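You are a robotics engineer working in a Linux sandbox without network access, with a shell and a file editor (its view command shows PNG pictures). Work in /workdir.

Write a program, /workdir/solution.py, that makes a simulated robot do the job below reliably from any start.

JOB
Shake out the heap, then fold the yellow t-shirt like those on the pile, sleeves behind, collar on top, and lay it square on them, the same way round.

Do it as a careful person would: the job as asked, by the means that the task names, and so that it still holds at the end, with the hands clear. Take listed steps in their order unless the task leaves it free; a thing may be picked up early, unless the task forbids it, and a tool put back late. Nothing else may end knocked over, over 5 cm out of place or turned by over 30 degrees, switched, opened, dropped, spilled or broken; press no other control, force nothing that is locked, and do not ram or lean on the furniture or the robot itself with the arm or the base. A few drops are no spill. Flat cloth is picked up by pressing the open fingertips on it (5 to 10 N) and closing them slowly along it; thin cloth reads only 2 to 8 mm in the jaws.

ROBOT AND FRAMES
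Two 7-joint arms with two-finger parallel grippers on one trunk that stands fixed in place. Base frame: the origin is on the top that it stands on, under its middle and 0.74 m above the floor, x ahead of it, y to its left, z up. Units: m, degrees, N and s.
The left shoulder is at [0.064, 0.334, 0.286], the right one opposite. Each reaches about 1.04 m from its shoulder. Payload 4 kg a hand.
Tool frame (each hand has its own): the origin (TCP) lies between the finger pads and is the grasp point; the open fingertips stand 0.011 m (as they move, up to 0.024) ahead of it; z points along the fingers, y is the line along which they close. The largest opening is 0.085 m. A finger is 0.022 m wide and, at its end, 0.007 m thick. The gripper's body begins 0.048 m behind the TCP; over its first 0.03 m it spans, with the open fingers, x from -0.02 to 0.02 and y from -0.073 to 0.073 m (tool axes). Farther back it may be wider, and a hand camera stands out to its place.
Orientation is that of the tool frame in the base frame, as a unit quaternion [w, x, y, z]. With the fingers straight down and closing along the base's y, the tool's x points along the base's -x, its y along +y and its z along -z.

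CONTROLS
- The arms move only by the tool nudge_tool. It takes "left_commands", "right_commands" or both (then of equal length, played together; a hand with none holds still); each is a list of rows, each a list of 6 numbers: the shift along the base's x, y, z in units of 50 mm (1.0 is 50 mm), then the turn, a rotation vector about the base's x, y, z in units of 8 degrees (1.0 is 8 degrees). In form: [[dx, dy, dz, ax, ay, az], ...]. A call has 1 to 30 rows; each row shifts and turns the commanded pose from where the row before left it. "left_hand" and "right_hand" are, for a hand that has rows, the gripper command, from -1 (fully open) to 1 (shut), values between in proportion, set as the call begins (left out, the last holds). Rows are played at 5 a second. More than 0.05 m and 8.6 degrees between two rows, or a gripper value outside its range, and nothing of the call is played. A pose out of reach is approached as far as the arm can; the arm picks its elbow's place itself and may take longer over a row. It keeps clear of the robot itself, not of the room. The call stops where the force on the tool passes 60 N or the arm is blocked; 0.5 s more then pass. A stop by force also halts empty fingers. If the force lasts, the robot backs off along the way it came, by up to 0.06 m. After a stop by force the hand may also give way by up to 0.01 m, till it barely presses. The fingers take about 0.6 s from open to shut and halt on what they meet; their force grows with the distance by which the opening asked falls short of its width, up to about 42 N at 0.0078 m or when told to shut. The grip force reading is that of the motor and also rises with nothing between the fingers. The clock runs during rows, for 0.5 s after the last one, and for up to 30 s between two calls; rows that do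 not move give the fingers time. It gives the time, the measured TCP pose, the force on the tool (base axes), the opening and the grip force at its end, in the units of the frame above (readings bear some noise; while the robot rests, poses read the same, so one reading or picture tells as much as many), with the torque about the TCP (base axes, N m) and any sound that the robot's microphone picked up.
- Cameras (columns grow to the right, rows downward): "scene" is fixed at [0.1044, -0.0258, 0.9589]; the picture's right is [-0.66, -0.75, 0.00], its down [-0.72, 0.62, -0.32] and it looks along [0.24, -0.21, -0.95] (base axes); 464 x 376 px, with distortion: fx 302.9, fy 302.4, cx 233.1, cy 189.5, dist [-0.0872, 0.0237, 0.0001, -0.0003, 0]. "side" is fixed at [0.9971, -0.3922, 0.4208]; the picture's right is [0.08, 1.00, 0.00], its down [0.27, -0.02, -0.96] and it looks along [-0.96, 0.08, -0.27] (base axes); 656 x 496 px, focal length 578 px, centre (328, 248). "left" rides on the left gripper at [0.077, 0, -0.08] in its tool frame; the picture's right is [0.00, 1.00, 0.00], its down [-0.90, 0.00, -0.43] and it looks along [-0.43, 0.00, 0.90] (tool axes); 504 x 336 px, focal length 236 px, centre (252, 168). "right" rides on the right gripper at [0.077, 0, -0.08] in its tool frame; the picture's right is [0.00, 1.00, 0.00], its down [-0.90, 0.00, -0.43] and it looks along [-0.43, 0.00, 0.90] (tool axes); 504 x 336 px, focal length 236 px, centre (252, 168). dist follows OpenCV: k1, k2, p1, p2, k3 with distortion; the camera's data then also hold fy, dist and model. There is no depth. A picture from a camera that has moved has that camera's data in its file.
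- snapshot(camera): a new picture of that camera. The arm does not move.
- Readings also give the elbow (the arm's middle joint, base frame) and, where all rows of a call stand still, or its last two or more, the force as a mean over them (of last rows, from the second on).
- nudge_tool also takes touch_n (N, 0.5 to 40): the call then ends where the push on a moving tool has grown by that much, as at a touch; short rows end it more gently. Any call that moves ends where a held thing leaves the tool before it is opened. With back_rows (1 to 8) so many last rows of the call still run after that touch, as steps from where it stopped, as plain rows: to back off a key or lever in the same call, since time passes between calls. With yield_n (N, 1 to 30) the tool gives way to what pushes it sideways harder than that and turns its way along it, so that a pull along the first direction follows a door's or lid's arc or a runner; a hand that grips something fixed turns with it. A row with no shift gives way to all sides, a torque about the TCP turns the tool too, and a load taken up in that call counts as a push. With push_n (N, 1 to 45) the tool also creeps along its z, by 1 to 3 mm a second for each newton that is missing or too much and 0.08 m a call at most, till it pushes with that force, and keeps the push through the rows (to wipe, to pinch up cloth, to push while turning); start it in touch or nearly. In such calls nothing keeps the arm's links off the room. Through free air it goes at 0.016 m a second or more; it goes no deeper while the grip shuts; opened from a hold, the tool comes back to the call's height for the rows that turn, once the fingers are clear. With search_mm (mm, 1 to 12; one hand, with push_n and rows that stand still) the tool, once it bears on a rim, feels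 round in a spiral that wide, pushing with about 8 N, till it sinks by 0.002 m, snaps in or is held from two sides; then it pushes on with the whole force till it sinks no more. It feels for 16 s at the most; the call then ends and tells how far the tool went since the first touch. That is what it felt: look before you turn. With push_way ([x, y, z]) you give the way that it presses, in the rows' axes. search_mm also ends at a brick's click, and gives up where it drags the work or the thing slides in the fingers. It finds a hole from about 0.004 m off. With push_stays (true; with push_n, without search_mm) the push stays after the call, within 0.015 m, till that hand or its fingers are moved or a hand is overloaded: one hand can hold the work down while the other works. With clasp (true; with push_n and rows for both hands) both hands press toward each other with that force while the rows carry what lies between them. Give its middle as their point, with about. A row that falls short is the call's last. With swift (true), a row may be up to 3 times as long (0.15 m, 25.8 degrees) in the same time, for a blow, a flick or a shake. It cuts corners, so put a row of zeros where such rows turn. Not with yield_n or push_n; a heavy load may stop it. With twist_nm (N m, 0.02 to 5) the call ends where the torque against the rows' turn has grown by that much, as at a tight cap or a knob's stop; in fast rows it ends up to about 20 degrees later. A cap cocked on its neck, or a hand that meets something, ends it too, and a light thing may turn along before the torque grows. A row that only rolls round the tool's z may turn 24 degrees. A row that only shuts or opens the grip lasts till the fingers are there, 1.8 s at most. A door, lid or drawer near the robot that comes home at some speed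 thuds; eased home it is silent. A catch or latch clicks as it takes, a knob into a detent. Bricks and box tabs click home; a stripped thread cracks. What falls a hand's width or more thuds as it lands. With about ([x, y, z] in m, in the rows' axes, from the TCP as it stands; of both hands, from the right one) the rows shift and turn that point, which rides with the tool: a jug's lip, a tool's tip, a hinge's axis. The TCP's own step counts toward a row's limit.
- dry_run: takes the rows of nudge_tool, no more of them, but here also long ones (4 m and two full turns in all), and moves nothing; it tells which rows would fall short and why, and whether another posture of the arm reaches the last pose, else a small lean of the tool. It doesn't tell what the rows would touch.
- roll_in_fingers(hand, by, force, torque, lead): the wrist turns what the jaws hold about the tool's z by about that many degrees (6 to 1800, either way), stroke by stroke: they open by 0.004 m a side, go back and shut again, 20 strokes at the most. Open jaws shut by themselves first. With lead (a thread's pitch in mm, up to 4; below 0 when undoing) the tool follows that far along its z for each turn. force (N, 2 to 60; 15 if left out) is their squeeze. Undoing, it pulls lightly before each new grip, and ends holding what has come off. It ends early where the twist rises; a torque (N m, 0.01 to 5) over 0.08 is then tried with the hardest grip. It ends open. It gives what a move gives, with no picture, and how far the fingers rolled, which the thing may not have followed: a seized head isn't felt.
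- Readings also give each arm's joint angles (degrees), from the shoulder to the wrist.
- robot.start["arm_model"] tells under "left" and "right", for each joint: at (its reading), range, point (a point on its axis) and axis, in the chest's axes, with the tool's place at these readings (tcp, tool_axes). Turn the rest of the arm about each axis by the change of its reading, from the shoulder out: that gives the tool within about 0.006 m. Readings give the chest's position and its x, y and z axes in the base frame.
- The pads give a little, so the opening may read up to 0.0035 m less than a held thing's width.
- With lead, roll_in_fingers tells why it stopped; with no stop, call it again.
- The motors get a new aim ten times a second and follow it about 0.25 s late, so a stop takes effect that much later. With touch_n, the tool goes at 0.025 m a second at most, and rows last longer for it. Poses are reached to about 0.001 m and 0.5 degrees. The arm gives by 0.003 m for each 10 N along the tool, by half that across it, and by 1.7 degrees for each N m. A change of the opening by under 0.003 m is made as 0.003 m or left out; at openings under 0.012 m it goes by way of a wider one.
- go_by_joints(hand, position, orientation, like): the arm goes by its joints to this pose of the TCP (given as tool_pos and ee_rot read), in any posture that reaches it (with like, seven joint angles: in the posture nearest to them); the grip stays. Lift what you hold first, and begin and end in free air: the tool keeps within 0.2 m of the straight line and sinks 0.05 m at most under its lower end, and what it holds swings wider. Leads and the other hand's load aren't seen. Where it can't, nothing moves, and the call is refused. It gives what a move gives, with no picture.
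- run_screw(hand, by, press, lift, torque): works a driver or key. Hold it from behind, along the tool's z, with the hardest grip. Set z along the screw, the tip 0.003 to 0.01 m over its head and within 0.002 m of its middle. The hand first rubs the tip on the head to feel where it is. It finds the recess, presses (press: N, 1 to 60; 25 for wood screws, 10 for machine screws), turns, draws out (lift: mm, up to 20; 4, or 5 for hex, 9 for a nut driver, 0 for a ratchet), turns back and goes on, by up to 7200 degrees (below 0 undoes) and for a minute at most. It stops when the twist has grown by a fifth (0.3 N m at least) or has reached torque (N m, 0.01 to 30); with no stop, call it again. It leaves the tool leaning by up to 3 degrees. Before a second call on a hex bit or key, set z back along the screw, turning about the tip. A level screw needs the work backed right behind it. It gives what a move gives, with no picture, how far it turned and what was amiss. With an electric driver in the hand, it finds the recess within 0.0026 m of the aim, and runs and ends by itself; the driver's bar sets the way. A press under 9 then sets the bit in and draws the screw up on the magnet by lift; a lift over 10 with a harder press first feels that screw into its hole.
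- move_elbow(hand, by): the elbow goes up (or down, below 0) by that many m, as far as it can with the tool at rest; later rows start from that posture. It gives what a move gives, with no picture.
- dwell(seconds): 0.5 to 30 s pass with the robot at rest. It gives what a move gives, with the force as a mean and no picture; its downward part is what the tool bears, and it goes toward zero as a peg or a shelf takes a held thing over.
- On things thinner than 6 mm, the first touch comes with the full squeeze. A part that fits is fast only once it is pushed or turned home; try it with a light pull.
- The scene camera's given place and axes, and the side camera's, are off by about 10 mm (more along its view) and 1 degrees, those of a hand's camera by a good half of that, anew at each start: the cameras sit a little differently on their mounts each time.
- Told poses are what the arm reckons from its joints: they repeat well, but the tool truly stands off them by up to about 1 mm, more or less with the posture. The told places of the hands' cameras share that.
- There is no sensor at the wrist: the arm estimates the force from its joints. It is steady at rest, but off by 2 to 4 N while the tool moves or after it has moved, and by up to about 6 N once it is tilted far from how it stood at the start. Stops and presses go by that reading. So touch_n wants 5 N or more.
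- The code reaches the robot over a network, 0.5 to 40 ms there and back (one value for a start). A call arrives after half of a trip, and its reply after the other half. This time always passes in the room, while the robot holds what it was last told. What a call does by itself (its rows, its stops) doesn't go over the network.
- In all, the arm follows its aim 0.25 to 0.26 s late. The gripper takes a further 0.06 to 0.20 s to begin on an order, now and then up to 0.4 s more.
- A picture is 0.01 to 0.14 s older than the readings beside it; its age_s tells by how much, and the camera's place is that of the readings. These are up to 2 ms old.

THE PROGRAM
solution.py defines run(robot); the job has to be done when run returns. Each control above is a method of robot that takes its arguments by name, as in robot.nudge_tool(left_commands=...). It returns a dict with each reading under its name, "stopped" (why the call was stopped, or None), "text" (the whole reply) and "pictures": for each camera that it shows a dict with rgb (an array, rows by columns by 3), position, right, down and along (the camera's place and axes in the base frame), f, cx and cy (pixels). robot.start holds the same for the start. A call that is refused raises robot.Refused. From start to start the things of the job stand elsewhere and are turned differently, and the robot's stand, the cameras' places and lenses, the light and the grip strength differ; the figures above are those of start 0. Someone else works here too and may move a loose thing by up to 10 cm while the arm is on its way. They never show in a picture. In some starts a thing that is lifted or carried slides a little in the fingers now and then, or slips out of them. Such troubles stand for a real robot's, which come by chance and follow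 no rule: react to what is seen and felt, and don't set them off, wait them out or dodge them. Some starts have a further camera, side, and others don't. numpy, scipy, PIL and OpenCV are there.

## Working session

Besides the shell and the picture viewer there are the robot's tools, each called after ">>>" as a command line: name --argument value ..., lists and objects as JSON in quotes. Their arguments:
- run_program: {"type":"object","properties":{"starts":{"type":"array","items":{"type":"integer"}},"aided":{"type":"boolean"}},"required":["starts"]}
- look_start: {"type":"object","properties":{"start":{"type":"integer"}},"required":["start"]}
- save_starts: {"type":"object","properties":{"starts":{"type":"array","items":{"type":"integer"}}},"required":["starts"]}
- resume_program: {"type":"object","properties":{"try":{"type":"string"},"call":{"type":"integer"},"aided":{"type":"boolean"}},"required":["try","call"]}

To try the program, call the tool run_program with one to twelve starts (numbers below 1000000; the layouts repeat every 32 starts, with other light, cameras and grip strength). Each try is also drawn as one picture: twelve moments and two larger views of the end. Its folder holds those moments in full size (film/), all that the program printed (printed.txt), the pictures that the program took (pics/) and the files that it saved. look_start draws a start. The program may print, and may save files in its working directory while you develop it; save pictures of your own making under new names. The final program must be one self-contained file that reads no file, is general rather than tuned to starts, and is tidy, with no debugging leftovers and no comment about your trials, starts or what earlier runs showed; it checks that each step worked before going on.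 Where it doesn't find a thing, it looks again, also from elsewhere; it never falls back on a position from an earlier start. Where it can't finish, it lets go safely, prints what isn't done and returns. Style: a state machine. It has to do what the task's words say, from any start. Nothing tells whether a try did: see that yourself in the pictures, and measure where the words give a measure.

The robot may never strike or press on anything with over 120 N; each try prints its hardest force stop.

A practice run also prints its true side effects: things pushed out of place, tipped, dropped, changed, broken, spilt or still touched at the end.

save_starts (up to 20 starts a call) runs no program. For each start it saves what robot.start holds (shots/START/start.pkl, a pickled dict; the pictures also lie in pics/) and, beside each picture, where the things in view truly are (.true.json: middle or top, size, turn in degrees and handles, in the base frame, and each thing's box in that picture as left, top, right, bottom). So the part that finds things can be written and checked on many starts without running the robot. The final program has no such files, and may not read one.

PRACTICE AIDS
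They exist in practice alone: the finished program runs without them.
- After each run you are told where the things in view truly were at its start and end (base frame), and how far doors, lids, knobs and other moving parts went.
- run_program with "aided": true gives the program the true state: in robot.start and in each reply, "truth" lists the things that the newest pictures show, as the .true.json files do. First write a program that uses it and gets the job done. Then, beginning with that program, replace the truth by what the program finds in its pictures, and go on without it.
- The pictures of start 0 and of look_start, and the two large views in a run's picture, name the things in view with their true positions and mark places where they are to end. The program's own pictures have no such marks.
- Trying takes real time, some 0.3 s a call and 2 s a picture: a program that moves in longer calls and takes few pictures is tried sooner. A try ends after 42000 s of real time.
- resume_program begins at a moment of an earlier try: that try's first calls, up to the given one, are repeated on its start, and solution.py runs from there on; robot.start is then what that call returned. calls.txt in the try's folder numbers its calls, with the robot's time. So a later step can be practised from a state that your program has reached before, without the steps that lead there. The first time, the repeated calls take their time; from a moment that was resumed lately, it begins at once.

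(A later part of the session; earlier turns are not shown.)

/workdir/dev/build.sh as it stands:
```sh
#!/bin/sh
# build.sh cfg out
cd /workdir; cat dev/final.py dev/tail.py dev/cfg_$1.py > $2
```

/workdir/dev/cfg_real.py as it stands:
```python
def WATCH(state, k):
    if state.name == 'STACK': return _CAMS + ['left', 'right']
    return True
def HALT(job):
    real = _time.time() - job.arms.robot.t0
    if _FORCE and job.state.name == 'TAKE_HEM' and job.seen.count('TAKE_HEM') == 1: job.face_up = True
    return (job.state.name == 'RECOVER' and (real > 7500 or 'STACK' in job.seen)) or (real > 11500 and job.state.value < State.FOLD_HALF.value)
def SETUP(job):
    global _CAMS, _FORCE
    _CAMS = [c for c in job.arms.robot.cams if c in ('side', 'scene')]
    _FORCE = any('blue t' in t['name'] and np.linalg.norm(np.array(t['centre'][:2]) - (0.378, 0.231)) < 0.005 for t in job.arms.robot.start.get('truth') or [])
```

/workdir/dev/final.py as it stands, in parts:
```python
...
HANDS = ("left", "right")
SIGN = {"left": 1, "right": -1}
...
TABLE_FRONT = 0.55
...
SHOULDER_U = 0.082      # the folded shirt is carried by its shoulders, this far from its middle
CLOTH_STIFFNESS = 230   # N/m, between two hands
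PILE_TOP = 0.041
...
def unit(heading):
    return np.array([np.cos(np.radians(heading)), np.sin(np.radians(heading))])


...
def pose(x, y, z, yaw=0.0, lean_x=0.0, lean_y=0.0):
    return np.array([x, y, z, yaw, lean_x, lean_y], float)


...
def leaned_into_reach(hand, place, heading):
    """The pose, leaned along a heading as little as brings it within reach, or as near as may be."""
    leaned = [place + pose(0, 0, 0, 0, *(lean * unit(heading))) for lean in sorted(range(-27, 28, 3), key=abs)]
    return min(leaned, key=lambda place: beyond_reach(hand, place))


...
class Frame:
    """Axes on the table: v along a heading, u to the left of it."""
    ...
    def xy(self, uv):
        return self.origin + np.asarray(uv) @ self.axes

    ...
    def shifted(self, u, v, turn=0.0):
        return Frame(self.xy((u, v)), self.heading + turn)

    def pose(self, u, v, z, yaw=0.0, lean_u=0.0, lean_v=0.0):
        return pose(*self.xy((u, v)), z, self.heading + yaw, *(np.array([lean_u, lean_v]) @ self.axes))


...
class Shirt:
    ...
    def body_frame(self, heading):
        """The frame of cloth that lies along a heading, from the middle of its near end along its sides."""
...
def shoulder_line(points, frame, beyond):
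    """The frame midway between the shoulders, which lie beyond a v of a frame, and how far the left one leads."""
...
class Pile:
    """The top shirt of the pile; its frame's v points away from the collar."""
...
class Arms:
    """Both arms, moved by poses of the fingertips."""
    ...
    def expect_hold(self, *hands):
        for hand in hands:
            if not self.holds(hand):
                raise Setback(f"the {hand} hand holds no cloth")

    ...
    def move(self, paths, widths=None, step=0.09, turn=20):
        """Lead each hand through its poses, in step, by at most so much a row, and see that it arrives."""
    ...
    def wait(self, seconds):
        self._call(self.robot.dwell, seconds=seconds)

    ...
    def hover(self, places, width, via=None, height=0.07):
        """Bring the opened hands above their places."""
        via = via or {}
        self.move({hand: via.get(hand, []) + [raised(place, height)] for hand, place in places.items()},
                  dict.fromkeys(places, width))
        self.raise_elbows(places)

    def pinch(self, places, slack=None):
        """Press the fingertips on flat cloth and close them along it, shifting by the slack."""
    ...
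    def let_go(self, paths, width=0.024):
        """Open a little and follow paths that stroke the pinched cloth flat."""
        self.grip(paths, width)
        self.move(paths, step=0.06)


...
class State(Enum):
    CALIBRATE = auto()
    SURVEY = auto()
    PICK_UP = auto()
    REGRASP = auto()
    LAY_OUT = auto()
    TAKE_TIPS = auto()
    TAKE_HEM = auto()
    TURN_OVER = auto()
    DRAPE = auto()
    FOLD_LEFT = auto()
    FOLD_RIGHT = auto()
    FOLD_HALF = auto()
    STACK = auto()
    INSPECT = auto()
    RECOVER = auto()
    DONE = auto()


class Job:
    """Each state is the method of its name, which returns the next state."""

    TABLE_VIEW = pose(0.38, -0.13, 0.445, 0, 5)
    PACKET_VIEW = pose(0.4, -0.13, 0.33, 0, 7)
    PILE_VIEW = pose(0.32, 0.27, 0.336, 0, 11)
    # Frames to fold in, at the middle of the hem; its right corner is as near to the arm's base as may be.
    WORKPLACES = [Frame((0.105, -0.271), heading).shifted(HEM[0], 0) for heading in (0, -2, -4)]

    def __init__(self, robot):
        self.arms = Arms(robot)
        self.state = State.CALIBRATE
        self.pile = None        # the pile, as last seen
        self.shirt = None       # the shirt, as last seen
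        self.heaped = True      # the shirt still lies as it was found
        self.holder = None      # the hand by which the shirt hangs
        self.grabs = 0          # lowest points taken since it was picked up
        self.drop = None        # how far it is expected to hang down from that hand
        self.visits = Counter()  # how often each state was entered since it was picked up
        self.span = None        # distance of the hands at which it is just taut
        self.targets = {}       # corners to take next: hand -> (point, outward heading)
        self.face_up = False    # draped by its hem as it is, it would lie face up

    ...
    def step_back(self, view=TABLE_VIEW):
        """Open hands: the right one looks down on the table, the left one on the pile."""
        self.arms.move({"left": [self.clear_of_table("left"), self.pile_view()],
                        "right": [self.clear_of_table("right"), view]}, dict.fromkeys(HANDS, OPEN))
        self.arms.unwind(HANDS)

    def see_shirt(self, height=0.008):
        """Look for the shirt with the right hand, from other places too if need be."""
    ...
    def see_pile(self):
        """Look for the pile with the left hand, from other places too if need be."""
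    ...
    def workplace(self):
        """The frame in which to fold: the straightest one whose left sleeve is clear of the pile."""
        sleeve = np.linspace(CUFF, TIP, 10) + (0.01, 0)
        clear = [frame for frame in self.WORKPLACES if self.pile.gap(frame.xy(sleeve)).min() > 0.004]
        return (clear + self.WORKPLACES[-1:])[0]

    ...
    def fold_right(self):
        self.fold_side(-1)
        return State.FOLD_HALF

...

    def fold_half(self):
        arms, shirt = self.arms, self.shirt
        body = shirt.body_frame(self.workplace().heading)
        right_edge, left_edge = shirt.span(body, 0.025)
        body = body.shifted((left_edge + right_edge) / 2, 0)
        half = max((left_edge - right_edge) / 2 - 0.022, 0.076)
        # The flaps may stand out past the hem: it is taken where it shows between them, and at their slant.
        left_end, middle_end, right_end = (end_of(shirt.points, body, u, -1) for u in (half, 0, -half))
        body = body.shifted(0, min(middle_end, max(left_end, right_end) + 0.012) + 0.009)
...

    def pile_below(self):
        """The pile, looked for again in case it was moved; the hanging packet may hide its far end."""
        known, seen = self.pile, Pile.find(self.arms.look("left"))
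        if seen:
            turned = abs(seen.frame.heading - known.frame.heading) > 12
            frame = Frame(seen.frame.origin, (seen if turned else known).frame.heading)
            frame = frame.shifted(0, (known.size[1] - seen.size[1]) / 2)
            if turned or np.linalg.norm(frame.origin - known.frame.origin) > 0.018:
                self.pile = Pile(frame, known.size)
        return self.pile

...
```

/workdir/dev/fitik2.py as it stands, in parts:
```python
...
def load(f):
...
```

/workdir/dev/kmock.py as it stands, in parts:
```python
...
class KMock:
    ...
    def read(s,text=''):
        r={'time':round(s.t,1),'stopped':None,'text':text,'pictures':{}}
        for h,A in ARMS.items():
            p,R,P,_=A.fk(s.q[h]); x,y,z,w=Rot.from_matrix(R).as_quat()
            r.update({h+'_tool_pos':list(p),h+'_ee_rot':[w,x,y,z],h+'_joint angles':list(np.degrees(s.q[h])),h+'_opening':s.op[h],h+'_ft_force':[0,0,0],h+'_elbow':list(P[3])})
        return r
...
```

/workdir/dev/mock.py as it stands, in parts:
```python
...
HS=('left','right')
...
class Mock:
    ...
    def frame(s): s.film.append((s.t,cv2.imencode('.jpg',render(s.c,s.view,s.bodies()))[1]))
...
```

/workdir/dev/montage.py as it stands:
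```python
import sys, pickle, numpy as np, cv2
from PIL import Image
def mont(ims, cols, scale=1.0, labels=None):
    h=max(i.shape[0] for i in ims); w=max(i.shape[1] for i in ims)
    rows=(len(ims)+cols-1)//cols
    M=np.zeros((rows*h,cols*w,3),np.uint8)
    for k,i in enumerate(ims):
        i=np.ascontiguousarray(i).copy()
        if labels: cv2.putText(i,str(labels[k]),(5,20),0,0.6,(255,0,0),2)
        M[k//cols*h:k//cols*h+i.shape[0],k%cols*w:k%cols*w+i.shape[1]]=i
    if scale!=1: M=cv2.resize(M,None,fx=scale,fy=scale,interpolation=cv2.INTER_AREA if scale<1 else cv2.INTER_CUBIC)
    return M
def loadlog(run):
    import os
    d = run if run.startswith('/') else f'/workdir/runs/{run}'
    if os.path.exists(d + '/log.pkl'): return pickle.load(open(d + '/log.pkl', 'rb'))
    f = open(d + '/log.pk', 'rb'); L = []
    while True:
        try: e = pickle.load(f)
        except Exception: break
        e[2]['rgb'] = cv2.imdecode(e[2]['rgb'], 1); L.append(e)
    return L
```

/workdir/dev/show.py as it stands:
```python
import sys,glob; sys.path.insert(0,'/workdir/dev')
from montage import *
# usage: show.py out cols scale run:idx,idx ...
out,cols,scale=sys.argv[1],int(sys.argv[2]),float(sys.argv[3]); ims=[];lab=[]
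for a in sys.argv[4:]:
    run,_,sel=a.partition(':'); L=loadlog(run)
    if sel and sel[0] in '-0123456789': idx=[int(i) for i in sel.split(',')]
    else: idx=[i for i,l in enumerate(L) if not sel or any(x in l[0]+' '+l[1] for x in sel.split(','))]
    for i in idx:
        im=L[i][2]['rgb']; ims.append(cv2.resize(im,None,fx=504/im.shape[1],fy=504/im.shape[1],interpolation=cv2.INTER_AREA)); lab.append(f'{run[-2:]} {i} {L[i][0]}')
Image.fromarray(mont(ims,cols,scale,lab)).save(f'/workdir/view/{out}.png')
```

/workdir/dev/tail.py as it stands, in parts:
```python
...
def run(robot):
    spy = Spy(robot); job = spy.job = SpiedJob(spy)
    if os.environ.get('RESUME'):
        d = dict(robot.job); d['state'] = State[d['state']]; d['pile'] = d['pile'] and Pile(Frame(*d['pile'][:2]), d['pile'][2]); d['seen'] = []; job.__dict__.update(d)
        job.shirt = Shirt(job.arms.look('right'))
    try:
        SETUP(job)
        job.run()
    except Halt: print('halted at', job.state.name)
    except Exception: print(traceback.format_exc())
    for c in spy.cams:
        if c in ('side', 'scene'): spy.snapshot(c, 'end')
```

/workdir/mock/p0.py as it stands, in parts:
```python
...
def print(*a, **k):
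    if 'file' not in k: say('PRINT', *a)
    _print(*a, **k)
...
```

```bash
cd /workdir; python3 - <<'E'
p='dev/final.py'; s=open(p).read()
a=s.index("    def fold_half(self):"); b=s.index("    def pile_below(self):")
new='''    def draw_in(self):
        """Slide the strip toward the robot, so that its shoulders come in from over the table's edge."""
        arms, body = self.arms, self.shirt.body_frame(self.workplace().heading)
        way = [leaned_into_reach("right", body.pose(0, v, z, -90), body.heading + 90)
               for v, z in ((0.13, 0), (0.12, 0.014), (0.065, 0.014), (0.06, 0.1))]
        arms.hover({"right": way[0]}, 0.03)
        arms.pinch({"right": way[0]})
        arms.expect_hold("right")
        arms.move({"right": way[1:3]}, step=0.025, turn=8)
        arms.let_go({"right": way[3:]})
        self.step_back(self.STRIP_VIEW)
        self.see_shirt()
        return State.TAKE_SHOULDERS

    # ---- stacking

    def by_shoulders(self, frame, way, lean_v=-4):
        """Paths of the hands that hold the shoulders: rows of v, z, the cloth's tilt and the right hand's lean."""
        return {hand: [leaned_into_reach(hand, frame.pose(sign * SHOULDER_U, *((v, z) + sign * self.slant * unit(tilt)),
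                                                          90, lean if sign < 0 else -5, lean_v), frame.heading)
                       for v, z, tilt, lean in way] for hand, sign in SIGN.items()}

    def take_shoulders(self):
        arms, points = self.arms, self.shirt.points
        self.see_pile()
        shoulders, self.slant = shoulder_line(points, self.shirt.body_frame(self.workplace().heading), 0.3)
        # The far fingers come down on the table just beyond the shoulders, and sweep up every layer.
        farthest = max(shoulders.xy((sign * SHOULDER_U, sign * self.slant))[0] for sign in SIGN.values())
        grip = shoulders.shifted(0, -0.021 - max(farthest + 0.014 - TABLE_FRONT, 0))
        starts = {hand: path[0] for hand, path in self.by_shoulders(grip, [(0, 0.002, 0, 8)], -9).items()}
        arms.hover(starts, 0.05, self.by_shoulders(grip, [(0, 0.22, 0, 8)]))
        arms.pinch(starts)
        arms.expect_hold(*HANDS)
        arms.move(self.by_shoulders(grip, [(-0.01, 0.06, 15, 10), (-0.05, 0.15, 45, 12), (-0.13, 0.3, 70, 18)]),
                  step=0.045, turn=8)
        arms.move(self.by_shoulders(grip, [(-0.2, 0.42, 90, 25), (-0.2, 0.52, 90, 30)]), step=0.045, turn=8)
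        arms.expect_hold(*HANDS)
        return State.STACK

    def stack(self):
        arms, hanging = self.arms, 0.435
        hem = self.pile.frame.shifted(0, -0.1)
        arms.move(self.by_shoulders(hem, [(0, 0.52, 90, 35)]), step=0.045, turn=8)
        arms.wait(1.5)
        top = PILE_TOP + hanging
        arms.move(self.by_shoulders(hem, [(-0.005, top + 0.015, 90, 35)]), step=0.03, turn=8)
        for part in (0.05, 0.12, 0.2):
            arms.move(self.by_shoulders(hem, [(part, top - part + 0.003, 90, 33 - 50 * part)]), step=0.03, turn=8)
        arms.expect_hold(*HANDS)
        far, hanging = hem.shifted(0, 0.215), 0.2
        arms.move(self.by_shoulders(far, [(-part * hanging, PILE_TOP + 0.025 + (1 - part) ** 0.85 * (hanging - 0.02),
                                           90 + 90 * part, 22) for part in (0.25, 0.5, 0.75, 1)]), step=0.035, turn=8)
        arms.let_go(self.by_shoulders(far, [(-hanging - past, z, 180, 22)
                                            for past, z in ((0.02, 0.064), (0.06, 0.062), (0.06, 0.15))]), 0.034)
        return State.INSPECT

'''
s=s[:a]+new+s[b:]
s=s.replace("    FOLD_HALF = auto()\n","    DRAW_IN = auto()\n    TAKE_SHOULDERS = auto()\n").replace("return State.FOLD_HALF","return State.DRAW_IN")
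s=s.replace("PACKET_VIEW = pose(0.4, -0.13, 0.33, 0, 7)","STRIP_VIEW = pose(0.38, -0.13, 0.37, 0, 7)")
s=s.replace("        self.face_up = False    # draped","        self.slant = 0.0        # how far the left shoulder is held ahead of the middle between the two\n        self.face_up = False    # draped")
open(p,'w').write(s)
E
sed -i 's/State.FOLD_HALF.value/State.DRAW_IN.value/' dev/cfg_real.py
sed -i "s/d\['state'\] = State\[d\['state'\]\]/d['state'] = State[d['state'].replace('FOLD_HALF', 'DRAW_IN')]/" dev/tail.py
sleep 150; cat mock/m18a.out; ls mock/h4*
```

```text
LAY_OUT: the laid shirt shows no known outline.
halted at RECOVER
m18a sim 72 real 138 x -0.135 0.095 (-.122 .122) y -0.667 -0.201 (.1075) z 0.001 0.111 neck [-0.105 -0.396  0.001]
[]
mock/h4_CALIBRATE.pkl
mock/h4_LAY_OUT.pkl
mock/h4_PICK_UP.pkl
mock/h4_RECOVER.pkl
mock/h4_REGRASP.pkl
mock/h4_SURVEY.pkl
```

```bash
cd /workdir; sh dev/build.sh mock mock/p.py; cd mock; FILM=3 RESUME=1 timeout 560 python3 ../dev/mock.py /workdir/mock/p.py 4 h3_FOLD_HALF.pkl m18b; grep "STATE\|PRINT\|SHORT\|> fit\|stop [^N]\|#" ../runs/m18b/log.txt | cut -c1-150
```

```text
INSPECT: its edges are off those of the pile.
halted at RECOVER
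m18b sim 186 real 30 x -0.108 0.119 (-.122 .122) y -0.125 0.123 (.1075) z 0.014 0.073 neck [-0.094  0.005  0.054]
[(173.5, 'SHORT left 0.03'), (174.2, 'SHORT left 0.03')]
STATE DRAW_IN t 149.0 face_up False span 0.44763749740626946 grabs 6
STATE TAKE_SHOULDERS t 161.2 face_up False span 0.44763749740626946 grabs 6
STATE STACK t 171.4 face_up False span 0.44763749740626946 grabs 6
      # SHORT left 0.03
   > _misses SHORT 0.020 at 8 of 8
      # SHORT left 0.03
   > _misses SHORT 0.020 at 8 of 8
STATE INSPECT t 184.6 face_up False span 0.44763749740626946 grabs 6
PRINT INSPECT: its edges are off those of the pile.
STATE RECOVER t 186.3 face_up False span 0.44763749740626946 grabs 6
PRINT halted at RECOVER
```

View /workdir/runs/m18b/film.png

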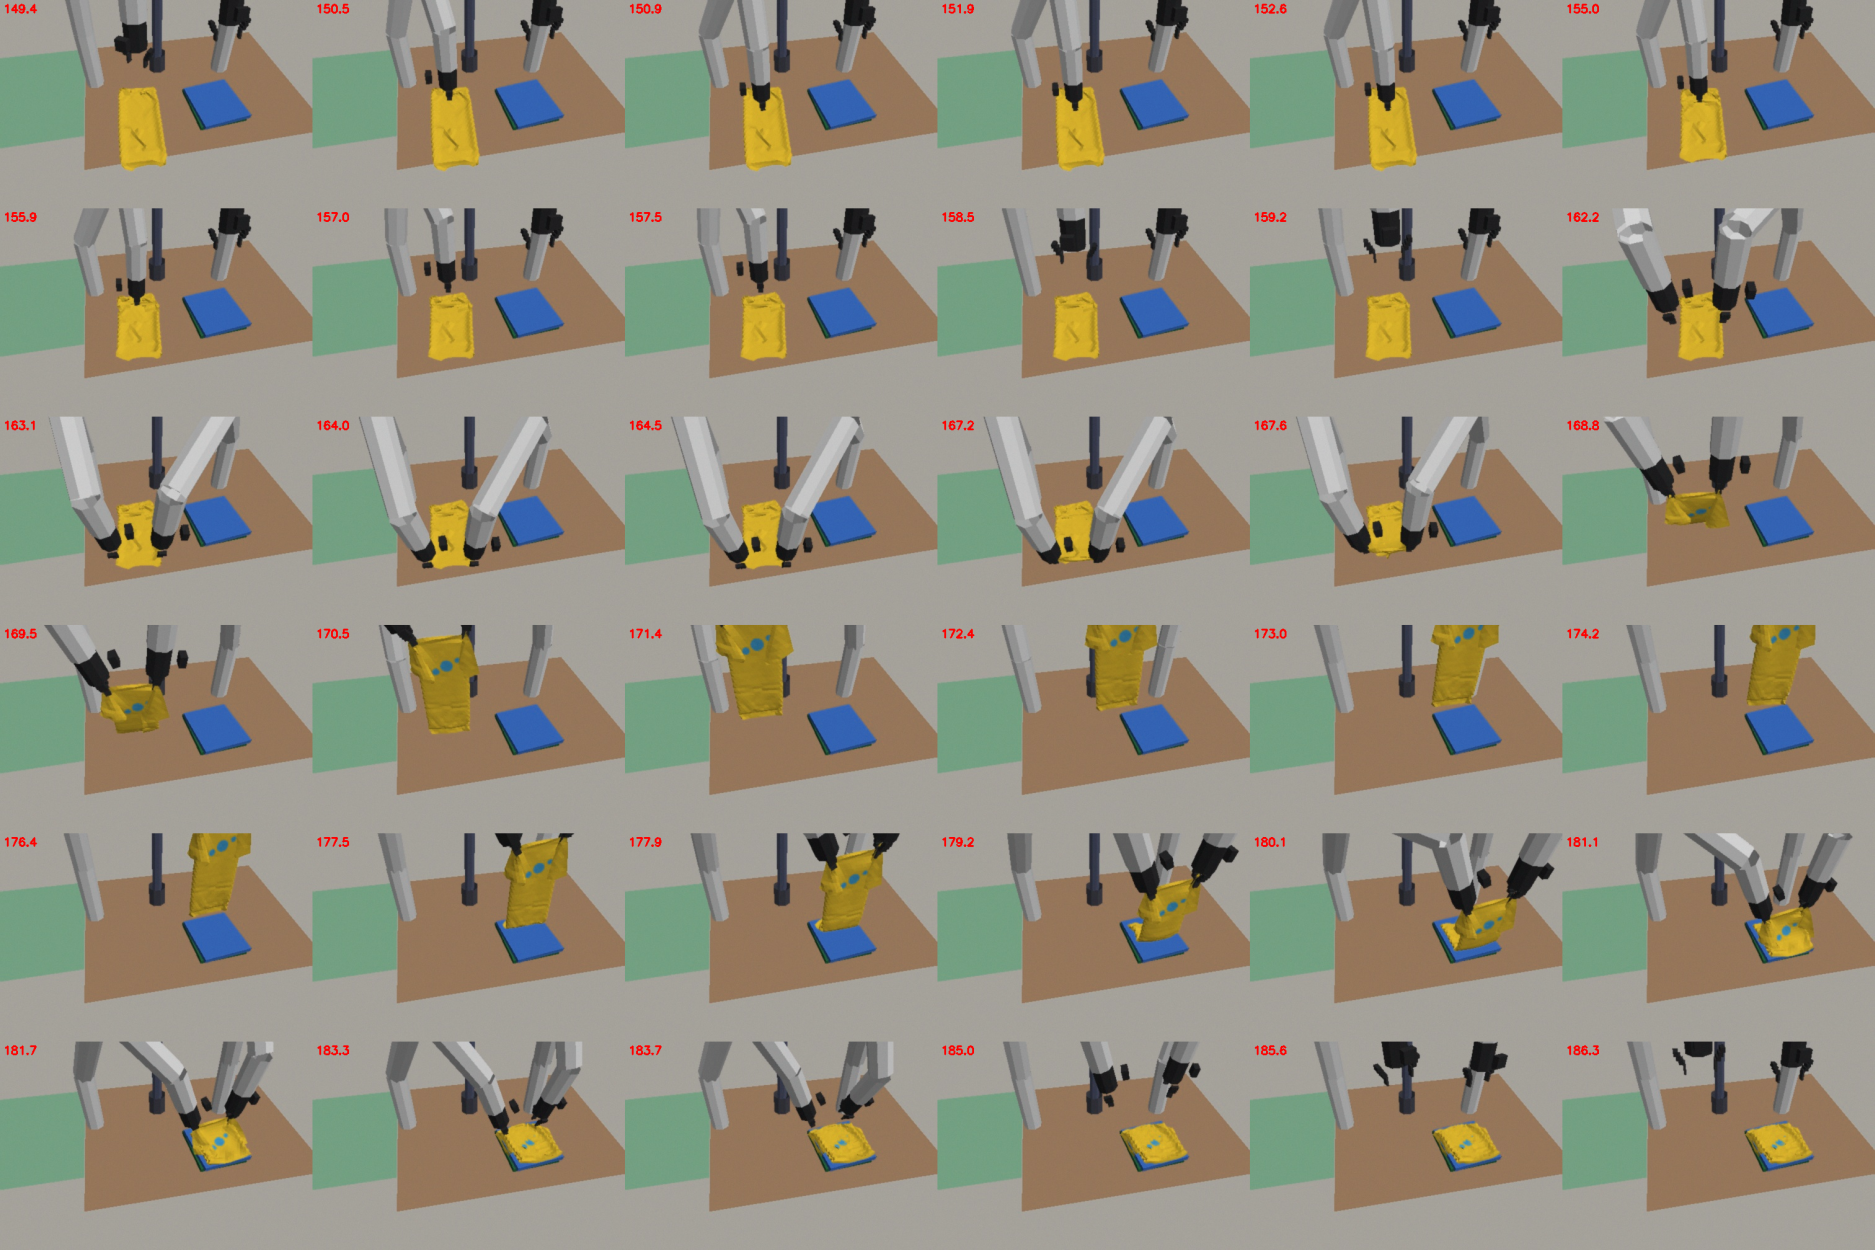

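```bash
cd /workdir; cat > dev/mkres.py <<'E'
"""mkres.py RUN STATE [extra python] -> solution.py that resumes at STATE with that run's mounts"""
import sys,re,subprocess
run,state=sys.argv[1:3]; extra=sys.argv[3] if len(sys.argv)>3 else ''
M=[[float(x) for x in re.findall(r'-?\d+\.?\d*',l)] for l in open(f'/workdir/runs/{run}/log.txt') if 'mounting_error' in l][:2]
open('/workdir/dev/cfg_res.py','w').write(f'''
def WATCH(state, k): return _CAMS + ['left', 'right']
def HALT(job): return job.state.name == 'RECOVER'
def SETUP(job):
    global _CAMS
    _CAMS = {"['scene', 'side']" if 'snap side' in open(f'/workdir/runs/{run}/log.txt').read() else "['scene']"}
    job.arms.robot.cams = _CAMS
    for h, m in zip(HANDS, {M}): job.arms.mounts[h] = np.r_[np.array(m[:3]) / 1000, np.radians(m[3:])]
    job.heaped = False; job.state = State.{state}
    job.see_pile(); job.see_shirt()
    {extra}
''')
subprocess.run('sh /workdir/dev/build.sh res solution.py',shell=True)
E
python3 dev/mkres.py 017_start12 DRAW_IN; cat dev/cfg_res.py
```

```text
def WATCH(state, k): return _CAMS + ['left', 'right']
def HALT(job): return job.state.name == 'RECOVER'
def SETUP(job):
    global _CAMS
    _CAMS = ['scene', 'side']
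    job.arms.robot.cams = _CAMS
    for h, m in zip(HANDS, [[3.7, 4.8, 1.7, 0.23, 0.21, -0.13], [-2.8, -0.9, -12.6, 0.61, -0.02, 0.4]]): job.arms.mounts[h] = np.r_[np.array(m[:3]) / 1000, np.radians(m[3:])]
    job.heaped = False; job.state = State.DRAW_IN
    job.see_pile(); job.see_shirt()
    
```

>>> resume_program --try "017_start12" --call 190 --aided true

```text
start 12: the program ran to its end; ended at 209 s after 88 calls; force stops 0; side effects: tw tee is still touched; picture: runs/018_start12/film.png
truly, at the start (base frame, m): yellow t-shirt middle [0.324, -0.142, 0.035], its own corners (two of the hem, then the upper outer ends) [[0.243, -0.137, 0.002], [0.319, -0.119, 0.001], [0.341, -0.24, 0.001], [0.263, -0.069, 0.003]], the middle of its top edge [0.415, -0.195, 0.002], 17% lying open; blue plug middle [0.345, -0.614, 0.006], turned 90.0 degrees; red plug middle [0.307, -0.626, 0.006], turned 90.0 degrees; yellow plug middle [0.269, -0.614, 0.006], turned 90.0 degrees; brown plug middle [0.231, -0.626, 0.006], turned 90.0 degrees; green plug middle [0.193, -0.602, 0.006], turned 90.0 degrees; folded blue t-shirt middle [0.391, 0.222, 0.031], turned 97.0 degrees; folded green t-shirt middle [0.378, 0.213, 0.01], turned 94.0 degrees
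truly, at the end (base frame, m): yellow t-shirt middle [0.282, 0.183, 0.335], its own corners (two of the hem, then the upper outer ends) [[0.29, 0.198, 0.099], [0.251, 0.203, 0.078], [0.246, 0.254, 0.414], [0.24, 0.153, 0.448]], the middle of its top edge [0.301, 0.175, 0.519], 8% lying open
STACK: a hand did not get where it was sent.
halted at RECOVER
```

```bash
cd /workdir; cut -c1-200 runs/018_start12/log.txt | grep -v "snap\|pile\|truth" | tail -n 62; grep -n "snap" runs/018_start12/log.txt | awk '{printf "%s %s | ", $3,$NF}'
```

```text
      l [0.369, 0.222, 0.335] [0, 11, 0] 0.0853 [-1.0, 0.3, 0.2] [10, -6, -11, 104, 3, 72, -22] e [0.02, 0.34, 0.7]
      r [0.241, -0.101, 0.003] [-94, 0, 0] 0.03 [-0.2, -1.8, 1.1] [66, 33, 20, 136, -40, 17, -105] e [0.16, -0.12, 0.64]
13 DRAW_IN nudge 3 push_n=7 t 176.3 real 21 stop None
      l [0.369, 0.222, 0.335] [0, 11, 0] 0.0853 [-0.9, 0.3, 0.2] [10, -6, -11, 104, 3, 72, -22] e [0.02, 0.34, 0.7]
      r [0.241, -0.101, 0.002] [-94, 0, 0] 0.03 [-0.9, -1.6, 5.9] [66, 33, 20, 136, -40, 16, -104] e [0.16, -0.12, 0.64]
18 DRAW_IN nudge 1 push_n=7 right_hand=1 t 177.3 real 33 stop None
      l [0.369, 0.222, 0.335] [0, 11, 0] 0.0853 [-0.9, 0.3, 0.2] [10, -6, -11, 104, 3, 72, -22] e [0.02, 0.34, 0.7]
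      r [0.241, -0.101, 0.002] [-94, 0, 0] 0.002 [-0.9, -1.3, 7.9] [67, 33, 20, 136, -40, 16, -105] e [0.15, -0.12, 0.64]
23 DRAW_IN nudge 4  t 178.7 real 46 stop None
      l [0.369, 0.222, 0.335] [0, 11, 0] 0.0853 [-1.0, 0.3, 0.2] [10, -6, -11, 104, 3, 72, -22] e [0.02, 0.34, 0.7]
      r [0.175, -0.096, 0.012] [-95, 0, 0] 0.002 [0.3, -1.6, 0.4] [79, 30, 21, 141, -43, 15, -114] e [0.1, -0.12, 0.65]
28 DRAW_IN nudge 1 right_hand=0.44 t 180.0 real 55 stop None
      l [0.369, 0.222, 0.335] [0, 11, 0] 0.0853 [-0.9, 0.3, 0.2] [10, -6, -11, 104, 3, 72, -22] e [0.02, 0.34, 0.7]
      r [0.175, -0.096, 0.012] [-95, 0, 0] 0.0239 [-0.1, -1.5, 0.5] [79, 30, 21, 141, -43, 15, -114] e [0.1, -0.12, 0.65]
33 DRAW_IN nudge 2  t 181.1 real 57 stop None
      l [0.369, 0.222, 0.335] [0, 11, 0] 0.0853 [-1.0, 0.2, 0.1] [10, -6, -11, 104, 3, 72, -22] e [0.02, 0.34, 0.7]
      r [0.171, -0.096, 0.1] [-94, 0, 0] 0.0239 [-1.0, -0.6, -1.1] [102, 14, 46, 136, -18, 35, -137] e [0.04, -0.22, 0.69]
38 DRAW_IN nudge 6 left_hand=-1 right_hand=-1 t 184.6 real 61 stop None
      l [0.368, 0.224, 0.337] [0, 11, 0] 0.0853 [-0.1, -2.1, -0.6] [10, -6, -11, 103, 3, 73, -22] e [0.02, 0.34, 0.7]
      r [0.38, -0.13, 0.369] [0, 7, 0] 0.0853 [-0.4, -1.2, -0.5] [148, -27, 79, 88, 33, 94, -67] e [0.22, -0.42, 0.66]
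43 DRAW_IN elbow 0  t 186.2 real 64 stop None
      l [0.368, 0.224, 0.337] [0, 11, 0] 0.0853 [0.0, -2.1, -0.5] [10, -6, -11, 103, 3, 73, -22] e [0.02, 0.34, 0.7]
      r [0.38, -0.13, 0.369] [0, 7, 0] 0.0853 [0.1, -0.6, -0.4] [144, -12, 97, 88, 17, 86, -48] e [0.13, -0.37, 0.7]
44 DRAW_IN joints 0  t 191.7 real 67 stop None
      l [0.368, 0.224, 0.337] [0, 11, 0] 0.0853 [0.0, -2.1, -0.6] [10, -6, -11, 103, 3, 73, -22] e [0.02, 0.34, 0.7]
      r [0.38, -0.13, 0.369] [0, 7, 0] 0.0853 [0.2, -1.2, -0.3] [43, 4, 9, 87, 3, 84, -34] e [0.09, -0.31, 0.7]
STATE TAKE_SHOULDERS t 191.7 face_up False span None grabs 0
   > rectangle ('[0.388, 0.223] 7.9', array([0.201, 0.222]))
   > body_frame ('[0.054, -0.088] -3.9', [(-99, 97), (-101, 101), (-104, 104), (-102, 101), (-101, 103), (-99, 102), (-100, 102), (-103, 103), (-103, 106), (-76, 78)], 'print', 0)
   > end_of (np.float64(0.084), np.float64(0.4703))
   > end_of (np.float64(-0.08), np.float64(0.4703))
   > shoulder_line ('[0.523, -0.118] -3.9', np.float64(0.0))
47 TAKE_SHOULDERS nudge 7 left_hand=-0.18 right_hand=-0.18 t 194.7 real 69 stop None
      l [0.509, -0.036, 0.072] [86, -9, -4] 0.0504 [-0.1, -0.3, 0.6] [51, 55, 37, 67, -38, 76, -98] e [0.28, 0.07, 0.52]
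      r [0.496, -0.198, 0.072] [86, -9, 9] 0.0504 [-0.5, -1.3, 0.9] [-16, 47, -43, 93, 23, 57, 54] e [0.35, -0.42, 0.58]
52 TAKE_SHOULDERS nudge 2  t 195.9 real 75 stop None
      l [0.507, -0.034, 0.007] [86, -9, -5] 0.0504 [0.4, -0.2, 0.7] [50, 60, 34, 71, -41, 68, -95] e [0.3, 0.06, 0.5]
      r [0.497, -0.199, 0.007] [86, -8, 9] 0.0504 [-0.4, -0.6, 0.9] [-14, 53, -39, 96, 26, 49, 53] e [0.38, -0.42, 0.54]
57 TAKE_SHOULDERS nudge 3 push_n=7 t 197.1 real 85 stop None
      l [0.506, -0.035, 0.002] [86, -9, -5] 0.0504 [-0.4, 0.4, 5.1] [50, 60, 34, 71, -41, 68, -95] e [0.3, 0.05, 0.5]
      r [0.497, -0.199, 0.003] [86, -8, 9] 0.0504 [-0.4, -1.3, 4.7] [-14, 53, -38, 96, 27, 48, 52] e [0.38, -0.41, 0.54]
62 TAKE_SHOULDERS nudge 1 push_n=7 left_hand=1 right_hand=1 t 199.6 real 118 stop None
      l [0.506, -0.036, 0.004] [86, -10, -5] 0.0036 [-1.2, 0.2, 7.4] [50, 60, 34, 71, -41, 68, -95] e [0.3, 0.05, 0.5]
      r [0.496, -0.198, 0.004] [86, -8, 9] 0.0052 [-2.3, -1.2, 6.7] [-14, 53, -39, 96, 27, 48, 53] e [0.38, -0.41, 0.54]
67 TAKE_SHOULDERS nudge 9  t 202.0 real 150 stop None
      l [0.378, -0.025, 0.297] [87, -4, -4] 0.0036 [1.3, -0.1, -1.3] [71, 26, 45, 76, -24, 86, -114] e [0.13, 0.15, 0.66]
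      r [0.367, -0.19, 0.296] [86, -3, 18] 0.0052 [-0.4, -0.5, 0.4] [-54, 12, -72, 102, -7, 71, 71] e [0.1, -0.4, 0.7]
72 TAKE_SHOULDERS nudge 7  t 205.0 real 183 stop None
      l [0.308, -0.021, 0.52] [86, 1, -5] 0.0036 [0.2, -0.7, -1.4] [67, 19, 28, 40, -13, 118, -133] e [0.12, 0.2, 0.68]
      r [0.297, -0.185, 0.519] [86, -2, 30] 0.0052 [-2.1, -0.4, 0.6] [-65, -9, -45, 76, -39, 118, 90] e [0.02, -0.27, 0.7]
STATE STACK t 205.0 face_up False span None grabs 0
77 STACK nudge 7  t 207.7 real 216 stop None
      l [0.283, 0.242, 0.517] [96, -2, -5] 0.0036 [1.7, -2.0, -0.2] [71, -10, 44, 69, 1, 118, -123] e [0.05, 0.39, 0.7]
      r [0.301, 0.084, 0.52] [96, -7, 34] 0.0052 [-2.0, -0.7, 0.9] [-5, 18, -69, 63, -6, 84, 37] e [0.18, -0.35, 0.69]
   > _misses SHORT 0.050 at 6 of 7
82 STACK nudge 2  t 208.5 real 226 stop None
      l [0.282, 0.251, 0.517] [96, -2, -6] 0.0036 [0.2, -0.1, 0.2] [68, -10, 42, 69, 1, 118, -122] e [0.04, 0.4, 0.7]
      r [0.3, 0.106, 0.52] [97, -8, 34] 0.0052 [-1.9, -0.9, 0.2] [1, 21, -67, 60, -3, 84, 34] e [0.2, -0.34, 0.68]
   > _misses SHORT 0.041 at 6 of 7
PRINT STACK: a hand did not get where it was sent.
STATE RECOVER t 208.5 face_up False span None grabs 0
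PRINT halted at RECOVER
left 0 | right 1 | scene 2 | side 3 | left 4 | right 5 | scene 6 | side 7 | left 8 | right 9 | scene 10 | side 11 | left 12 | right 13 | scene 14 | side 15 | left 16 | right 17 | scene 18 | side 19 | left 20 | right 21 | scene 22 | side 23 | left 24 | right 25 | scene 26 | side 27 | left 28 | right 29 | scene 30 | side 31 | left 32 | right 33 | right 34 | left 35 | scene 36 | side 37 | left 38 | right 39 | scene 40 | side 41 | left 42 | right 43 | scene 44 | side 45 | left 46 | right 47 | scene 48 | side 49 | left 50 | right 51 | scene 52 | side 53 | left 54 | right 55 | scene 56 | side 57 | left 58 | right 59 | scene 60 | side 61 | left 62 | right 63 | scene 64 | side 65 | left 66 | right 67 | scene 68 | side 69 | 
```

```bash
cd /workdir; python3 dev/show.py a 4 0.9 018_start12:34,43,49,53,55,56,57,54,58,62,64,65
```

```text
(no output)
```

View /workdir/view/a.png

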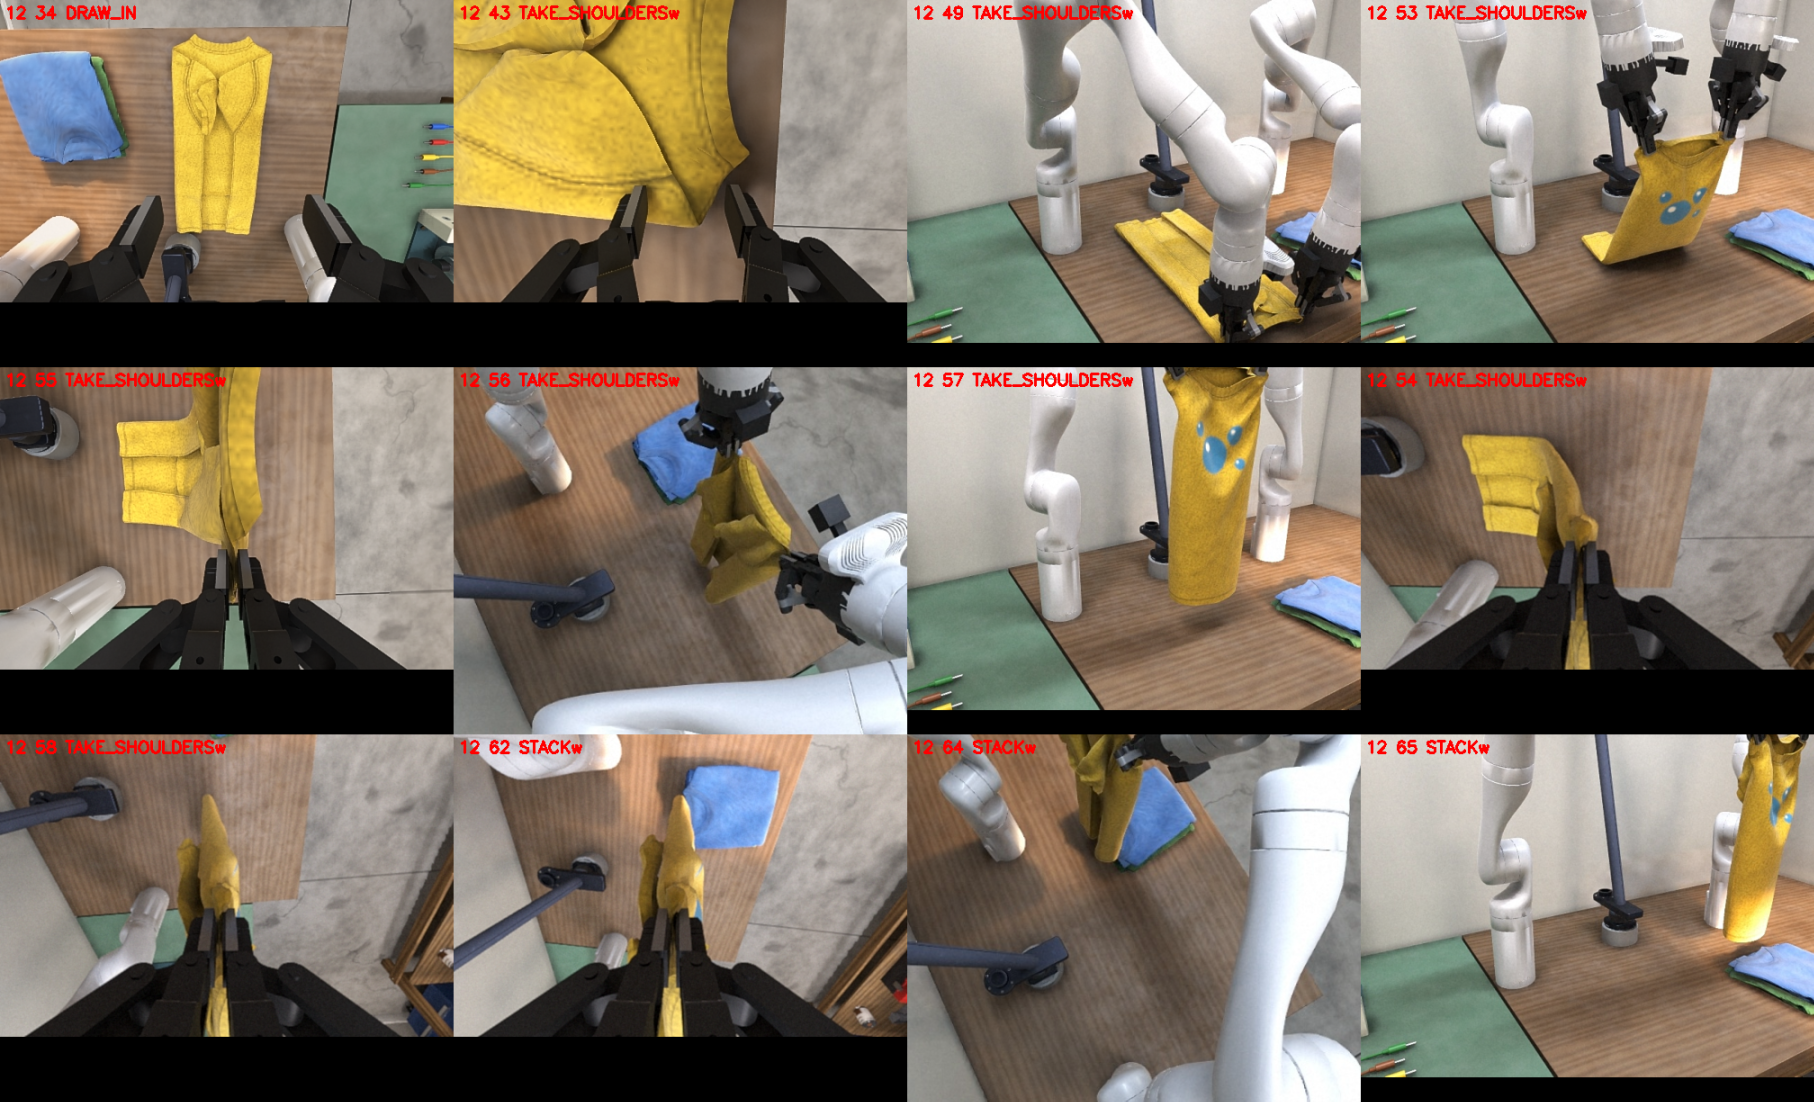

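```bash
cd /workdir; cat dev/kmock.py | cut -c1-240; cat dev/clear.py | cut -c1-200; python3 -c "
import pickle;a=pickle.load(open('shots/0/start.pkl','rb'))['arm_model']['left'];print(a['range']);import numpy as np;p=np.array(a['point']);print(np.linalg.norm(np.diff(p,axis=0),axis=1))"; cat runs/015_start*/log.txt | grep "pile \[" | sort -u | head -20
```

```text
import sys,pickle,os; sys.path.insert(0,'/workdir/dev')
from kin import *
class Refused(Exception): pass
class KMock:
    Refused=Refused
    def __init__(s,start):
        st=pickle.load(open(f'/workdir/shots/{start}/start.pkl','rb'))
        s.q={h:np.radians(st[h+'_joint angles']) for h in ARMS}; s.t=0; s.st=st
        s.start=dict(st); s.op={h:0.085 for h in ARMS}
    def read(s,text=''):
        r={'time':round(s.t,1),'stopped':None,'text':text,'pictures':{}}
        for h,A in ARMS.items():
            p,R,P,_=A.fk(s.q[h]); x,y,z,w=Rot.from_matrix(R).as_quat()
            r.update({h+'_tool_pos':list(p),h+'_ee_rot':[w,x,y,z],h+'_joint angles':list(np.degrees(s.q[h])),h+'_opening':s.op[h],h+'_ft_force':[0,0,0],h+'_elbow':list(P[3])})
        return r
    def nudge_tool(s,**k):
        txt='';n=0
        for h,A in ARMS.items():
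            rows=k.get(h+'_commands')
            if not rows: continue
            n=len(rows); p,R,_,_=A.fk(s.q[h]); worst=0; m=3 if k.get('swift') else 1
            for r in rows:
                r=np.array(r,float); assert np.linalg.norm(r[:3])<=m and np.linalg.norm(r[3:])*8<=8.6*m,r
                p=p+r[:3]*0.05; R=Rot.from_rotvec(r[3:]*8,degrees=True).as_matrix()@R
                s.q[h]=A.step(s.q[h],p,R,iters=6); x,Q,_,_=A.fk(s.q[h])
                worst=max(worst,np.linalg.norm(x-p)+0.3*Rot.from_matrix(R@Q.T).magnitude())
            if worst>0.003: txt+='SHORT %s %.3f '%(h,worst)
        s.t+=0.2*n+0.5
        return s.read(txt)
    def snapshot(s,camera):
        p=dict(s.st['pictures'][camera]); p['rgb']=p['rgb']*0
        return {'pictures':{camera:p}}
if __name__=='__main__':
    src=open('/workdir/solution.py').read(); os.makedirs('/tmp/k',exist_ok=True); os.chdir('/tmp/k')
    g={}; exec(src,g); g['run'](KMock(int(sys.argv[1]))); print(open('log.txt').read())
import sys; sys.path.insert(0,'/workdir/dev')
from kin import *
def chain(h,q):
    x,R,P,A=ARMS[h].fk(q)
    z=R[:,2]
    b=np.r_[P[0][:2],0.0]; sh=np.r_[P[0][:2],0.286]
    pts=[b,sh,P[3],P[5],x-0.15*z,x]
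    return pts,x,R
def samp(pts,n=12): return np.array([a+(b-a)*t for a,b in zip(pts,pts[1:]) for t in np.linspace(0,1,n)])
NM=['base','upper','fore','wrist','grip']
def clearance(ql,qr):
    a,_,_=chain('left',ql); b,_,_=chain('right',qr); A,B=samp(a),samp(b)
    D=np.linalg.norm(A[:,None]-B[None],axis=2); i,j=np.unravel_index(D.argmin(),D.shape)
    return D.min(),NM[i//12],NM[j//12]
if __name__=='__main__':
    import re,glob
    for h in ARMS: print(h,np.round(ARMS[h].fk(ARMS[h].q0)[2],3).tolist(),np.round(ARMS[h].tcp,3),np.degrees(ARMS[h].lim).round().tolist())
    for f in sorted(glob.glob('/workdir/runs/006*/log.txt')):
        L=open(f).read().split('\n'); print(f)
        for i,l in enumerate(L):
            if l.startswith('      l ['):
                q=[np.radians(eval(x[x.rindex('['):])) for x in (l,L[i+1])]
                d=clearance(*q)
                if d[0]<0.25: print('  ',L[i-1][:30],np.round(d[0],3),d[1:],l[8:32],L[i+1][8:32],[x for x in L[i+2:i+4] if '#' in x])
[[-175.0, 175.0], [-126.0, 126.0], [-175.0, 175.0], [2.0, 145.0], [-175.0, 175.0], [-117.0, 117.0], [-175.0, 175.0]]
[0.12841281 0.2105219  0.21039831 0.2085523  0.1059068  0.16740039]
      pile [0.29, 0.334, 0.031] 29.0
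      pile [0.307, 0.212, 0.031] -10.0
      pile [0.329, 0.34, 0.031] -2.0
      pile [0.344, 0.289, 0.031] -18.0
      pile [0.37, 0.315, 0.031] 3.0
      pile [0.373, 0.204, 0.031] -6.0
      pile [0.375, 0.314, 0.031] 0.0
      pile [0.391, 0.222, 0.031] 7.0
```

```bash
cd /workdir; python3 - <<'E'
p='dev/final.py'; s=open(p).read()
a=s.index("    def by_shoulders(self"); b=s.index("    def pile_below(self):")
new='''    def by_shoulders(self, frame, way):
        """Paths of the hands that hold the shoulders: rows of v, z and the tilt of the cloth."""
        def place(hand, v, z, tilt):
            # Raised high, the hands must lean for their wrists to reach.
            leans = {"left": (LEFT_U, np.interp(z, (0, 0.25, 0.45), (-9, -4, 28))),
                     "right": (np.interp(z, (0, 0.5), RIGHT_U), np.interp(z, (0, 0.1), (-9, -4)))}
            along = (v, z) + SIGN[hand] * self.slant * unit(tilt)
            return leaned_into_reach(hand, frame.pose(SIGN[hand] * SHOULDER_U, *along, 90, *leans[hand]), frame.heading)

        return {hand: [place(hand, *row) for row in way] for hand in HANDS}

    def take_shoulders(self):
        arms, points = self.arms, self.shirt.points
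        self.see_pile()
        shoulders, self.slant = shoulder_line(points, self.shirt.body_frame(self.workplace().heading), 0.3)
        # The far fingers come down on the table just beyond the shoulders, and sweep up every layer.
        farthest = max(shoulders.xy((sign * SHOULDER_U, sign * self.slant))[0] for sign in SIGN.values())
        grip = shoulders.shifted(0, -0.021 - max(farthest + 0.014 - TABLE_FRONT, 0))
        starts = {hand: path[0] for hand, path in self.by_shoulders(grip, [(0, 0.002, 0)]).items()}
        arms.hover(starts, 0.05, self.by_shoulders(grip, [(0, 0.22, 0)]))
        arms.pinch(starts)
        arms.expect_hold(*HANDS)
        self.lift(grip)
        return State.STACK

    def lift(self, grip):
        self.arms.move(self.by_shoulders(grip, [(-0.01, 0.06, 15), (-0.05, 0.15, 45), (-0.11, 0.3, 70),
                                                (-0.14, 0.42, 90), (-0.14, 0.5, 90)]), step=0.045, turn=8)
        self.arms.expect_hold(*HANDS)

    def stack(self):
        arms, hanging = self.arms, 0.435
        hem = self.pile.frame.shifted(0, -0.1)
        arms.move(self.by_shoulders(hem, [(0, 0.5, 90)]), step=0.045, turn=8)
        arms.wait(1)
        top = PILE_TOP + hanging
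        arms.move(self.by_shoulders(hem, [(-0.005, top + 0.015, 90)]), step=0.03, turn=8)
        for part in (0.05, 0.12, 0.2):
            arms.move(self.by_shoulders(hem, [(part, top - part + 0.003, 90)]), step=0.03, turn=8)
        arms.expect_hold(*HANDS)
        far, hanging = hem.shifted(0, 0.215), 0.2
        arms.move(self.by_shoulders(far, [(-part * hanging, PILE_TOP + 0.025 + (1 - part) ** 0.85 * (hanging - 0.02),
                                           90 + 90 * part) for part in (0.25, 0.5, 0.75, 1)]), step=0.035, turn=8)
        arms.let_go(self.by_shoulders(far, [(-hanging - past, z, 180)
                                            for past, z in ((0.02, 0.064), (0.06, 0.062), (0.06, 0.15))]), 0.034)
        return State.INSPECT

'''
s=s[:a]+new+s[b:]
s=s.replace("CLOTH_STIFFNESS = 230","LEFT_U, RIGHT_U = -8, (22, 33)\nCLOTH_STIFFNESS = 230")
open(p,'w').write(s)
E
cat > dev/kt.py <<'E'
"""kinematic test of lift + stack over piles"""
import sys; sys.path.insert(0,'/workdir/dev')
from mock import *
import mock as MK, final as F
PILES=[(0.391,0.222,7),(0.373,0.204,-6),(0.296,0.205,7),(0.307,0.212,-10),(0.29,0.334,29),(0.344,0.289,-18),(0.275,0.369,7),(0.284,0.364,14),(0.366,0.319,-3),(0.329,0.34,-2),(0.276,0.3,-15),(0.395,0.35,20)]
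m=Mock(0); m.c.tick=lambda:0; m.frame=lambda:0; m.capture=lambda h:None; m.sm={}
F.Arms.holds=lambda s,h:True
for x,y,a in PILES:
    m.q={'left':np.radians([50,60,34,71,-41,68,-95]),'right':np.radians([-14,53,-39,96,27,48,53])}; m.warn=[]; m.t=0; m.c.pile=(x,y,a)
    m.start=m.read(); j=F.Job(m); j.pile=F.Pile(F.Frame((x,y),a),np.array([0.213,0.236])); grip=F.Frame((0.502,-0.117),-4)
    j.pile_below=lambda:j.pile; j.hem_half=lambda *a:None
    mx=[0,0]; run0=Mock.run
    def run(g,T,speed=0.14):
        run0(m,g,T,speed)
        for k,h in enumerate(HS): mx[k]=max(mx[k],abs(np.degrees(m.q[h][5])))
    m.run=run
    try:
        j.arms.move(j.by_shoulders(grip,[(0,0.004,0)]),step=0.03,turn=6); j.lift(grip); 
        for st in sys.argv[1:] or ['stack']: getattr(j,st)()
        res='ok'
    except F.Setback as e: res=str(e)
    print((x,y,a),res,'j6',np.round(mx),m.warn[:5])
E
python3 dev/kt.py
```

```text
(0.391, 0.222, 7) ok j6 [114.  97.] []
(0.373, 0.204, -6) ok j6 [113.  97.] [(14.4, 'POLE right'), (15.1, 'POLE right'), (16.4, 'POLE right')]
(0.296, 0.205, 7) ok j6 [113.  97.] [(14.4, 'POLE right'), (15.1, 'POLE right'), (16.4, 'OWNBASE left'), (16.4, 'POLE right')]
(0.307, 0.212, -10) ok j6 [117.  97.] []
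(0.29, 0.334, 29) ok j6 [117.  97.] [(16.8, 'OWNBASE left'), (16.8, 'SHORT left 0.01')]
(0.344, 0.289, -18) ok j6 [117.  97.] [(15.0, 'POLE right'), (15.7, 'POLE right'), (17.0, 'POLE right')]
(0.275, 0.369, 7) ok j6 [117.  97.] [(15.2, 'POLE right'), (15.9, 'POLE right'), (17.2, 'ARMS 0.11 base grip'), (17.2, 'POLE right')]
(0.284, 0.364, 14) ok j6 [117.  97.] [(17.0, 'OWNBASE left')]
(0.366, 0.319, -3) ok j6 [117.  97.] []
(0.329, 0.34, -2) ok j6 [117.  97.] [(15.0, 'POLE right'), (15.7, 'POLE right'), (17.0, 'POLE right')]
(0.276, 0.3, -15) ok j6 [117.  97.] [(17.0, 'ARMS 0.10 base grip'), (17.0, 'POLE right')]
(0.395, 0.35, 20) ok j6 [117.  97.] []
```

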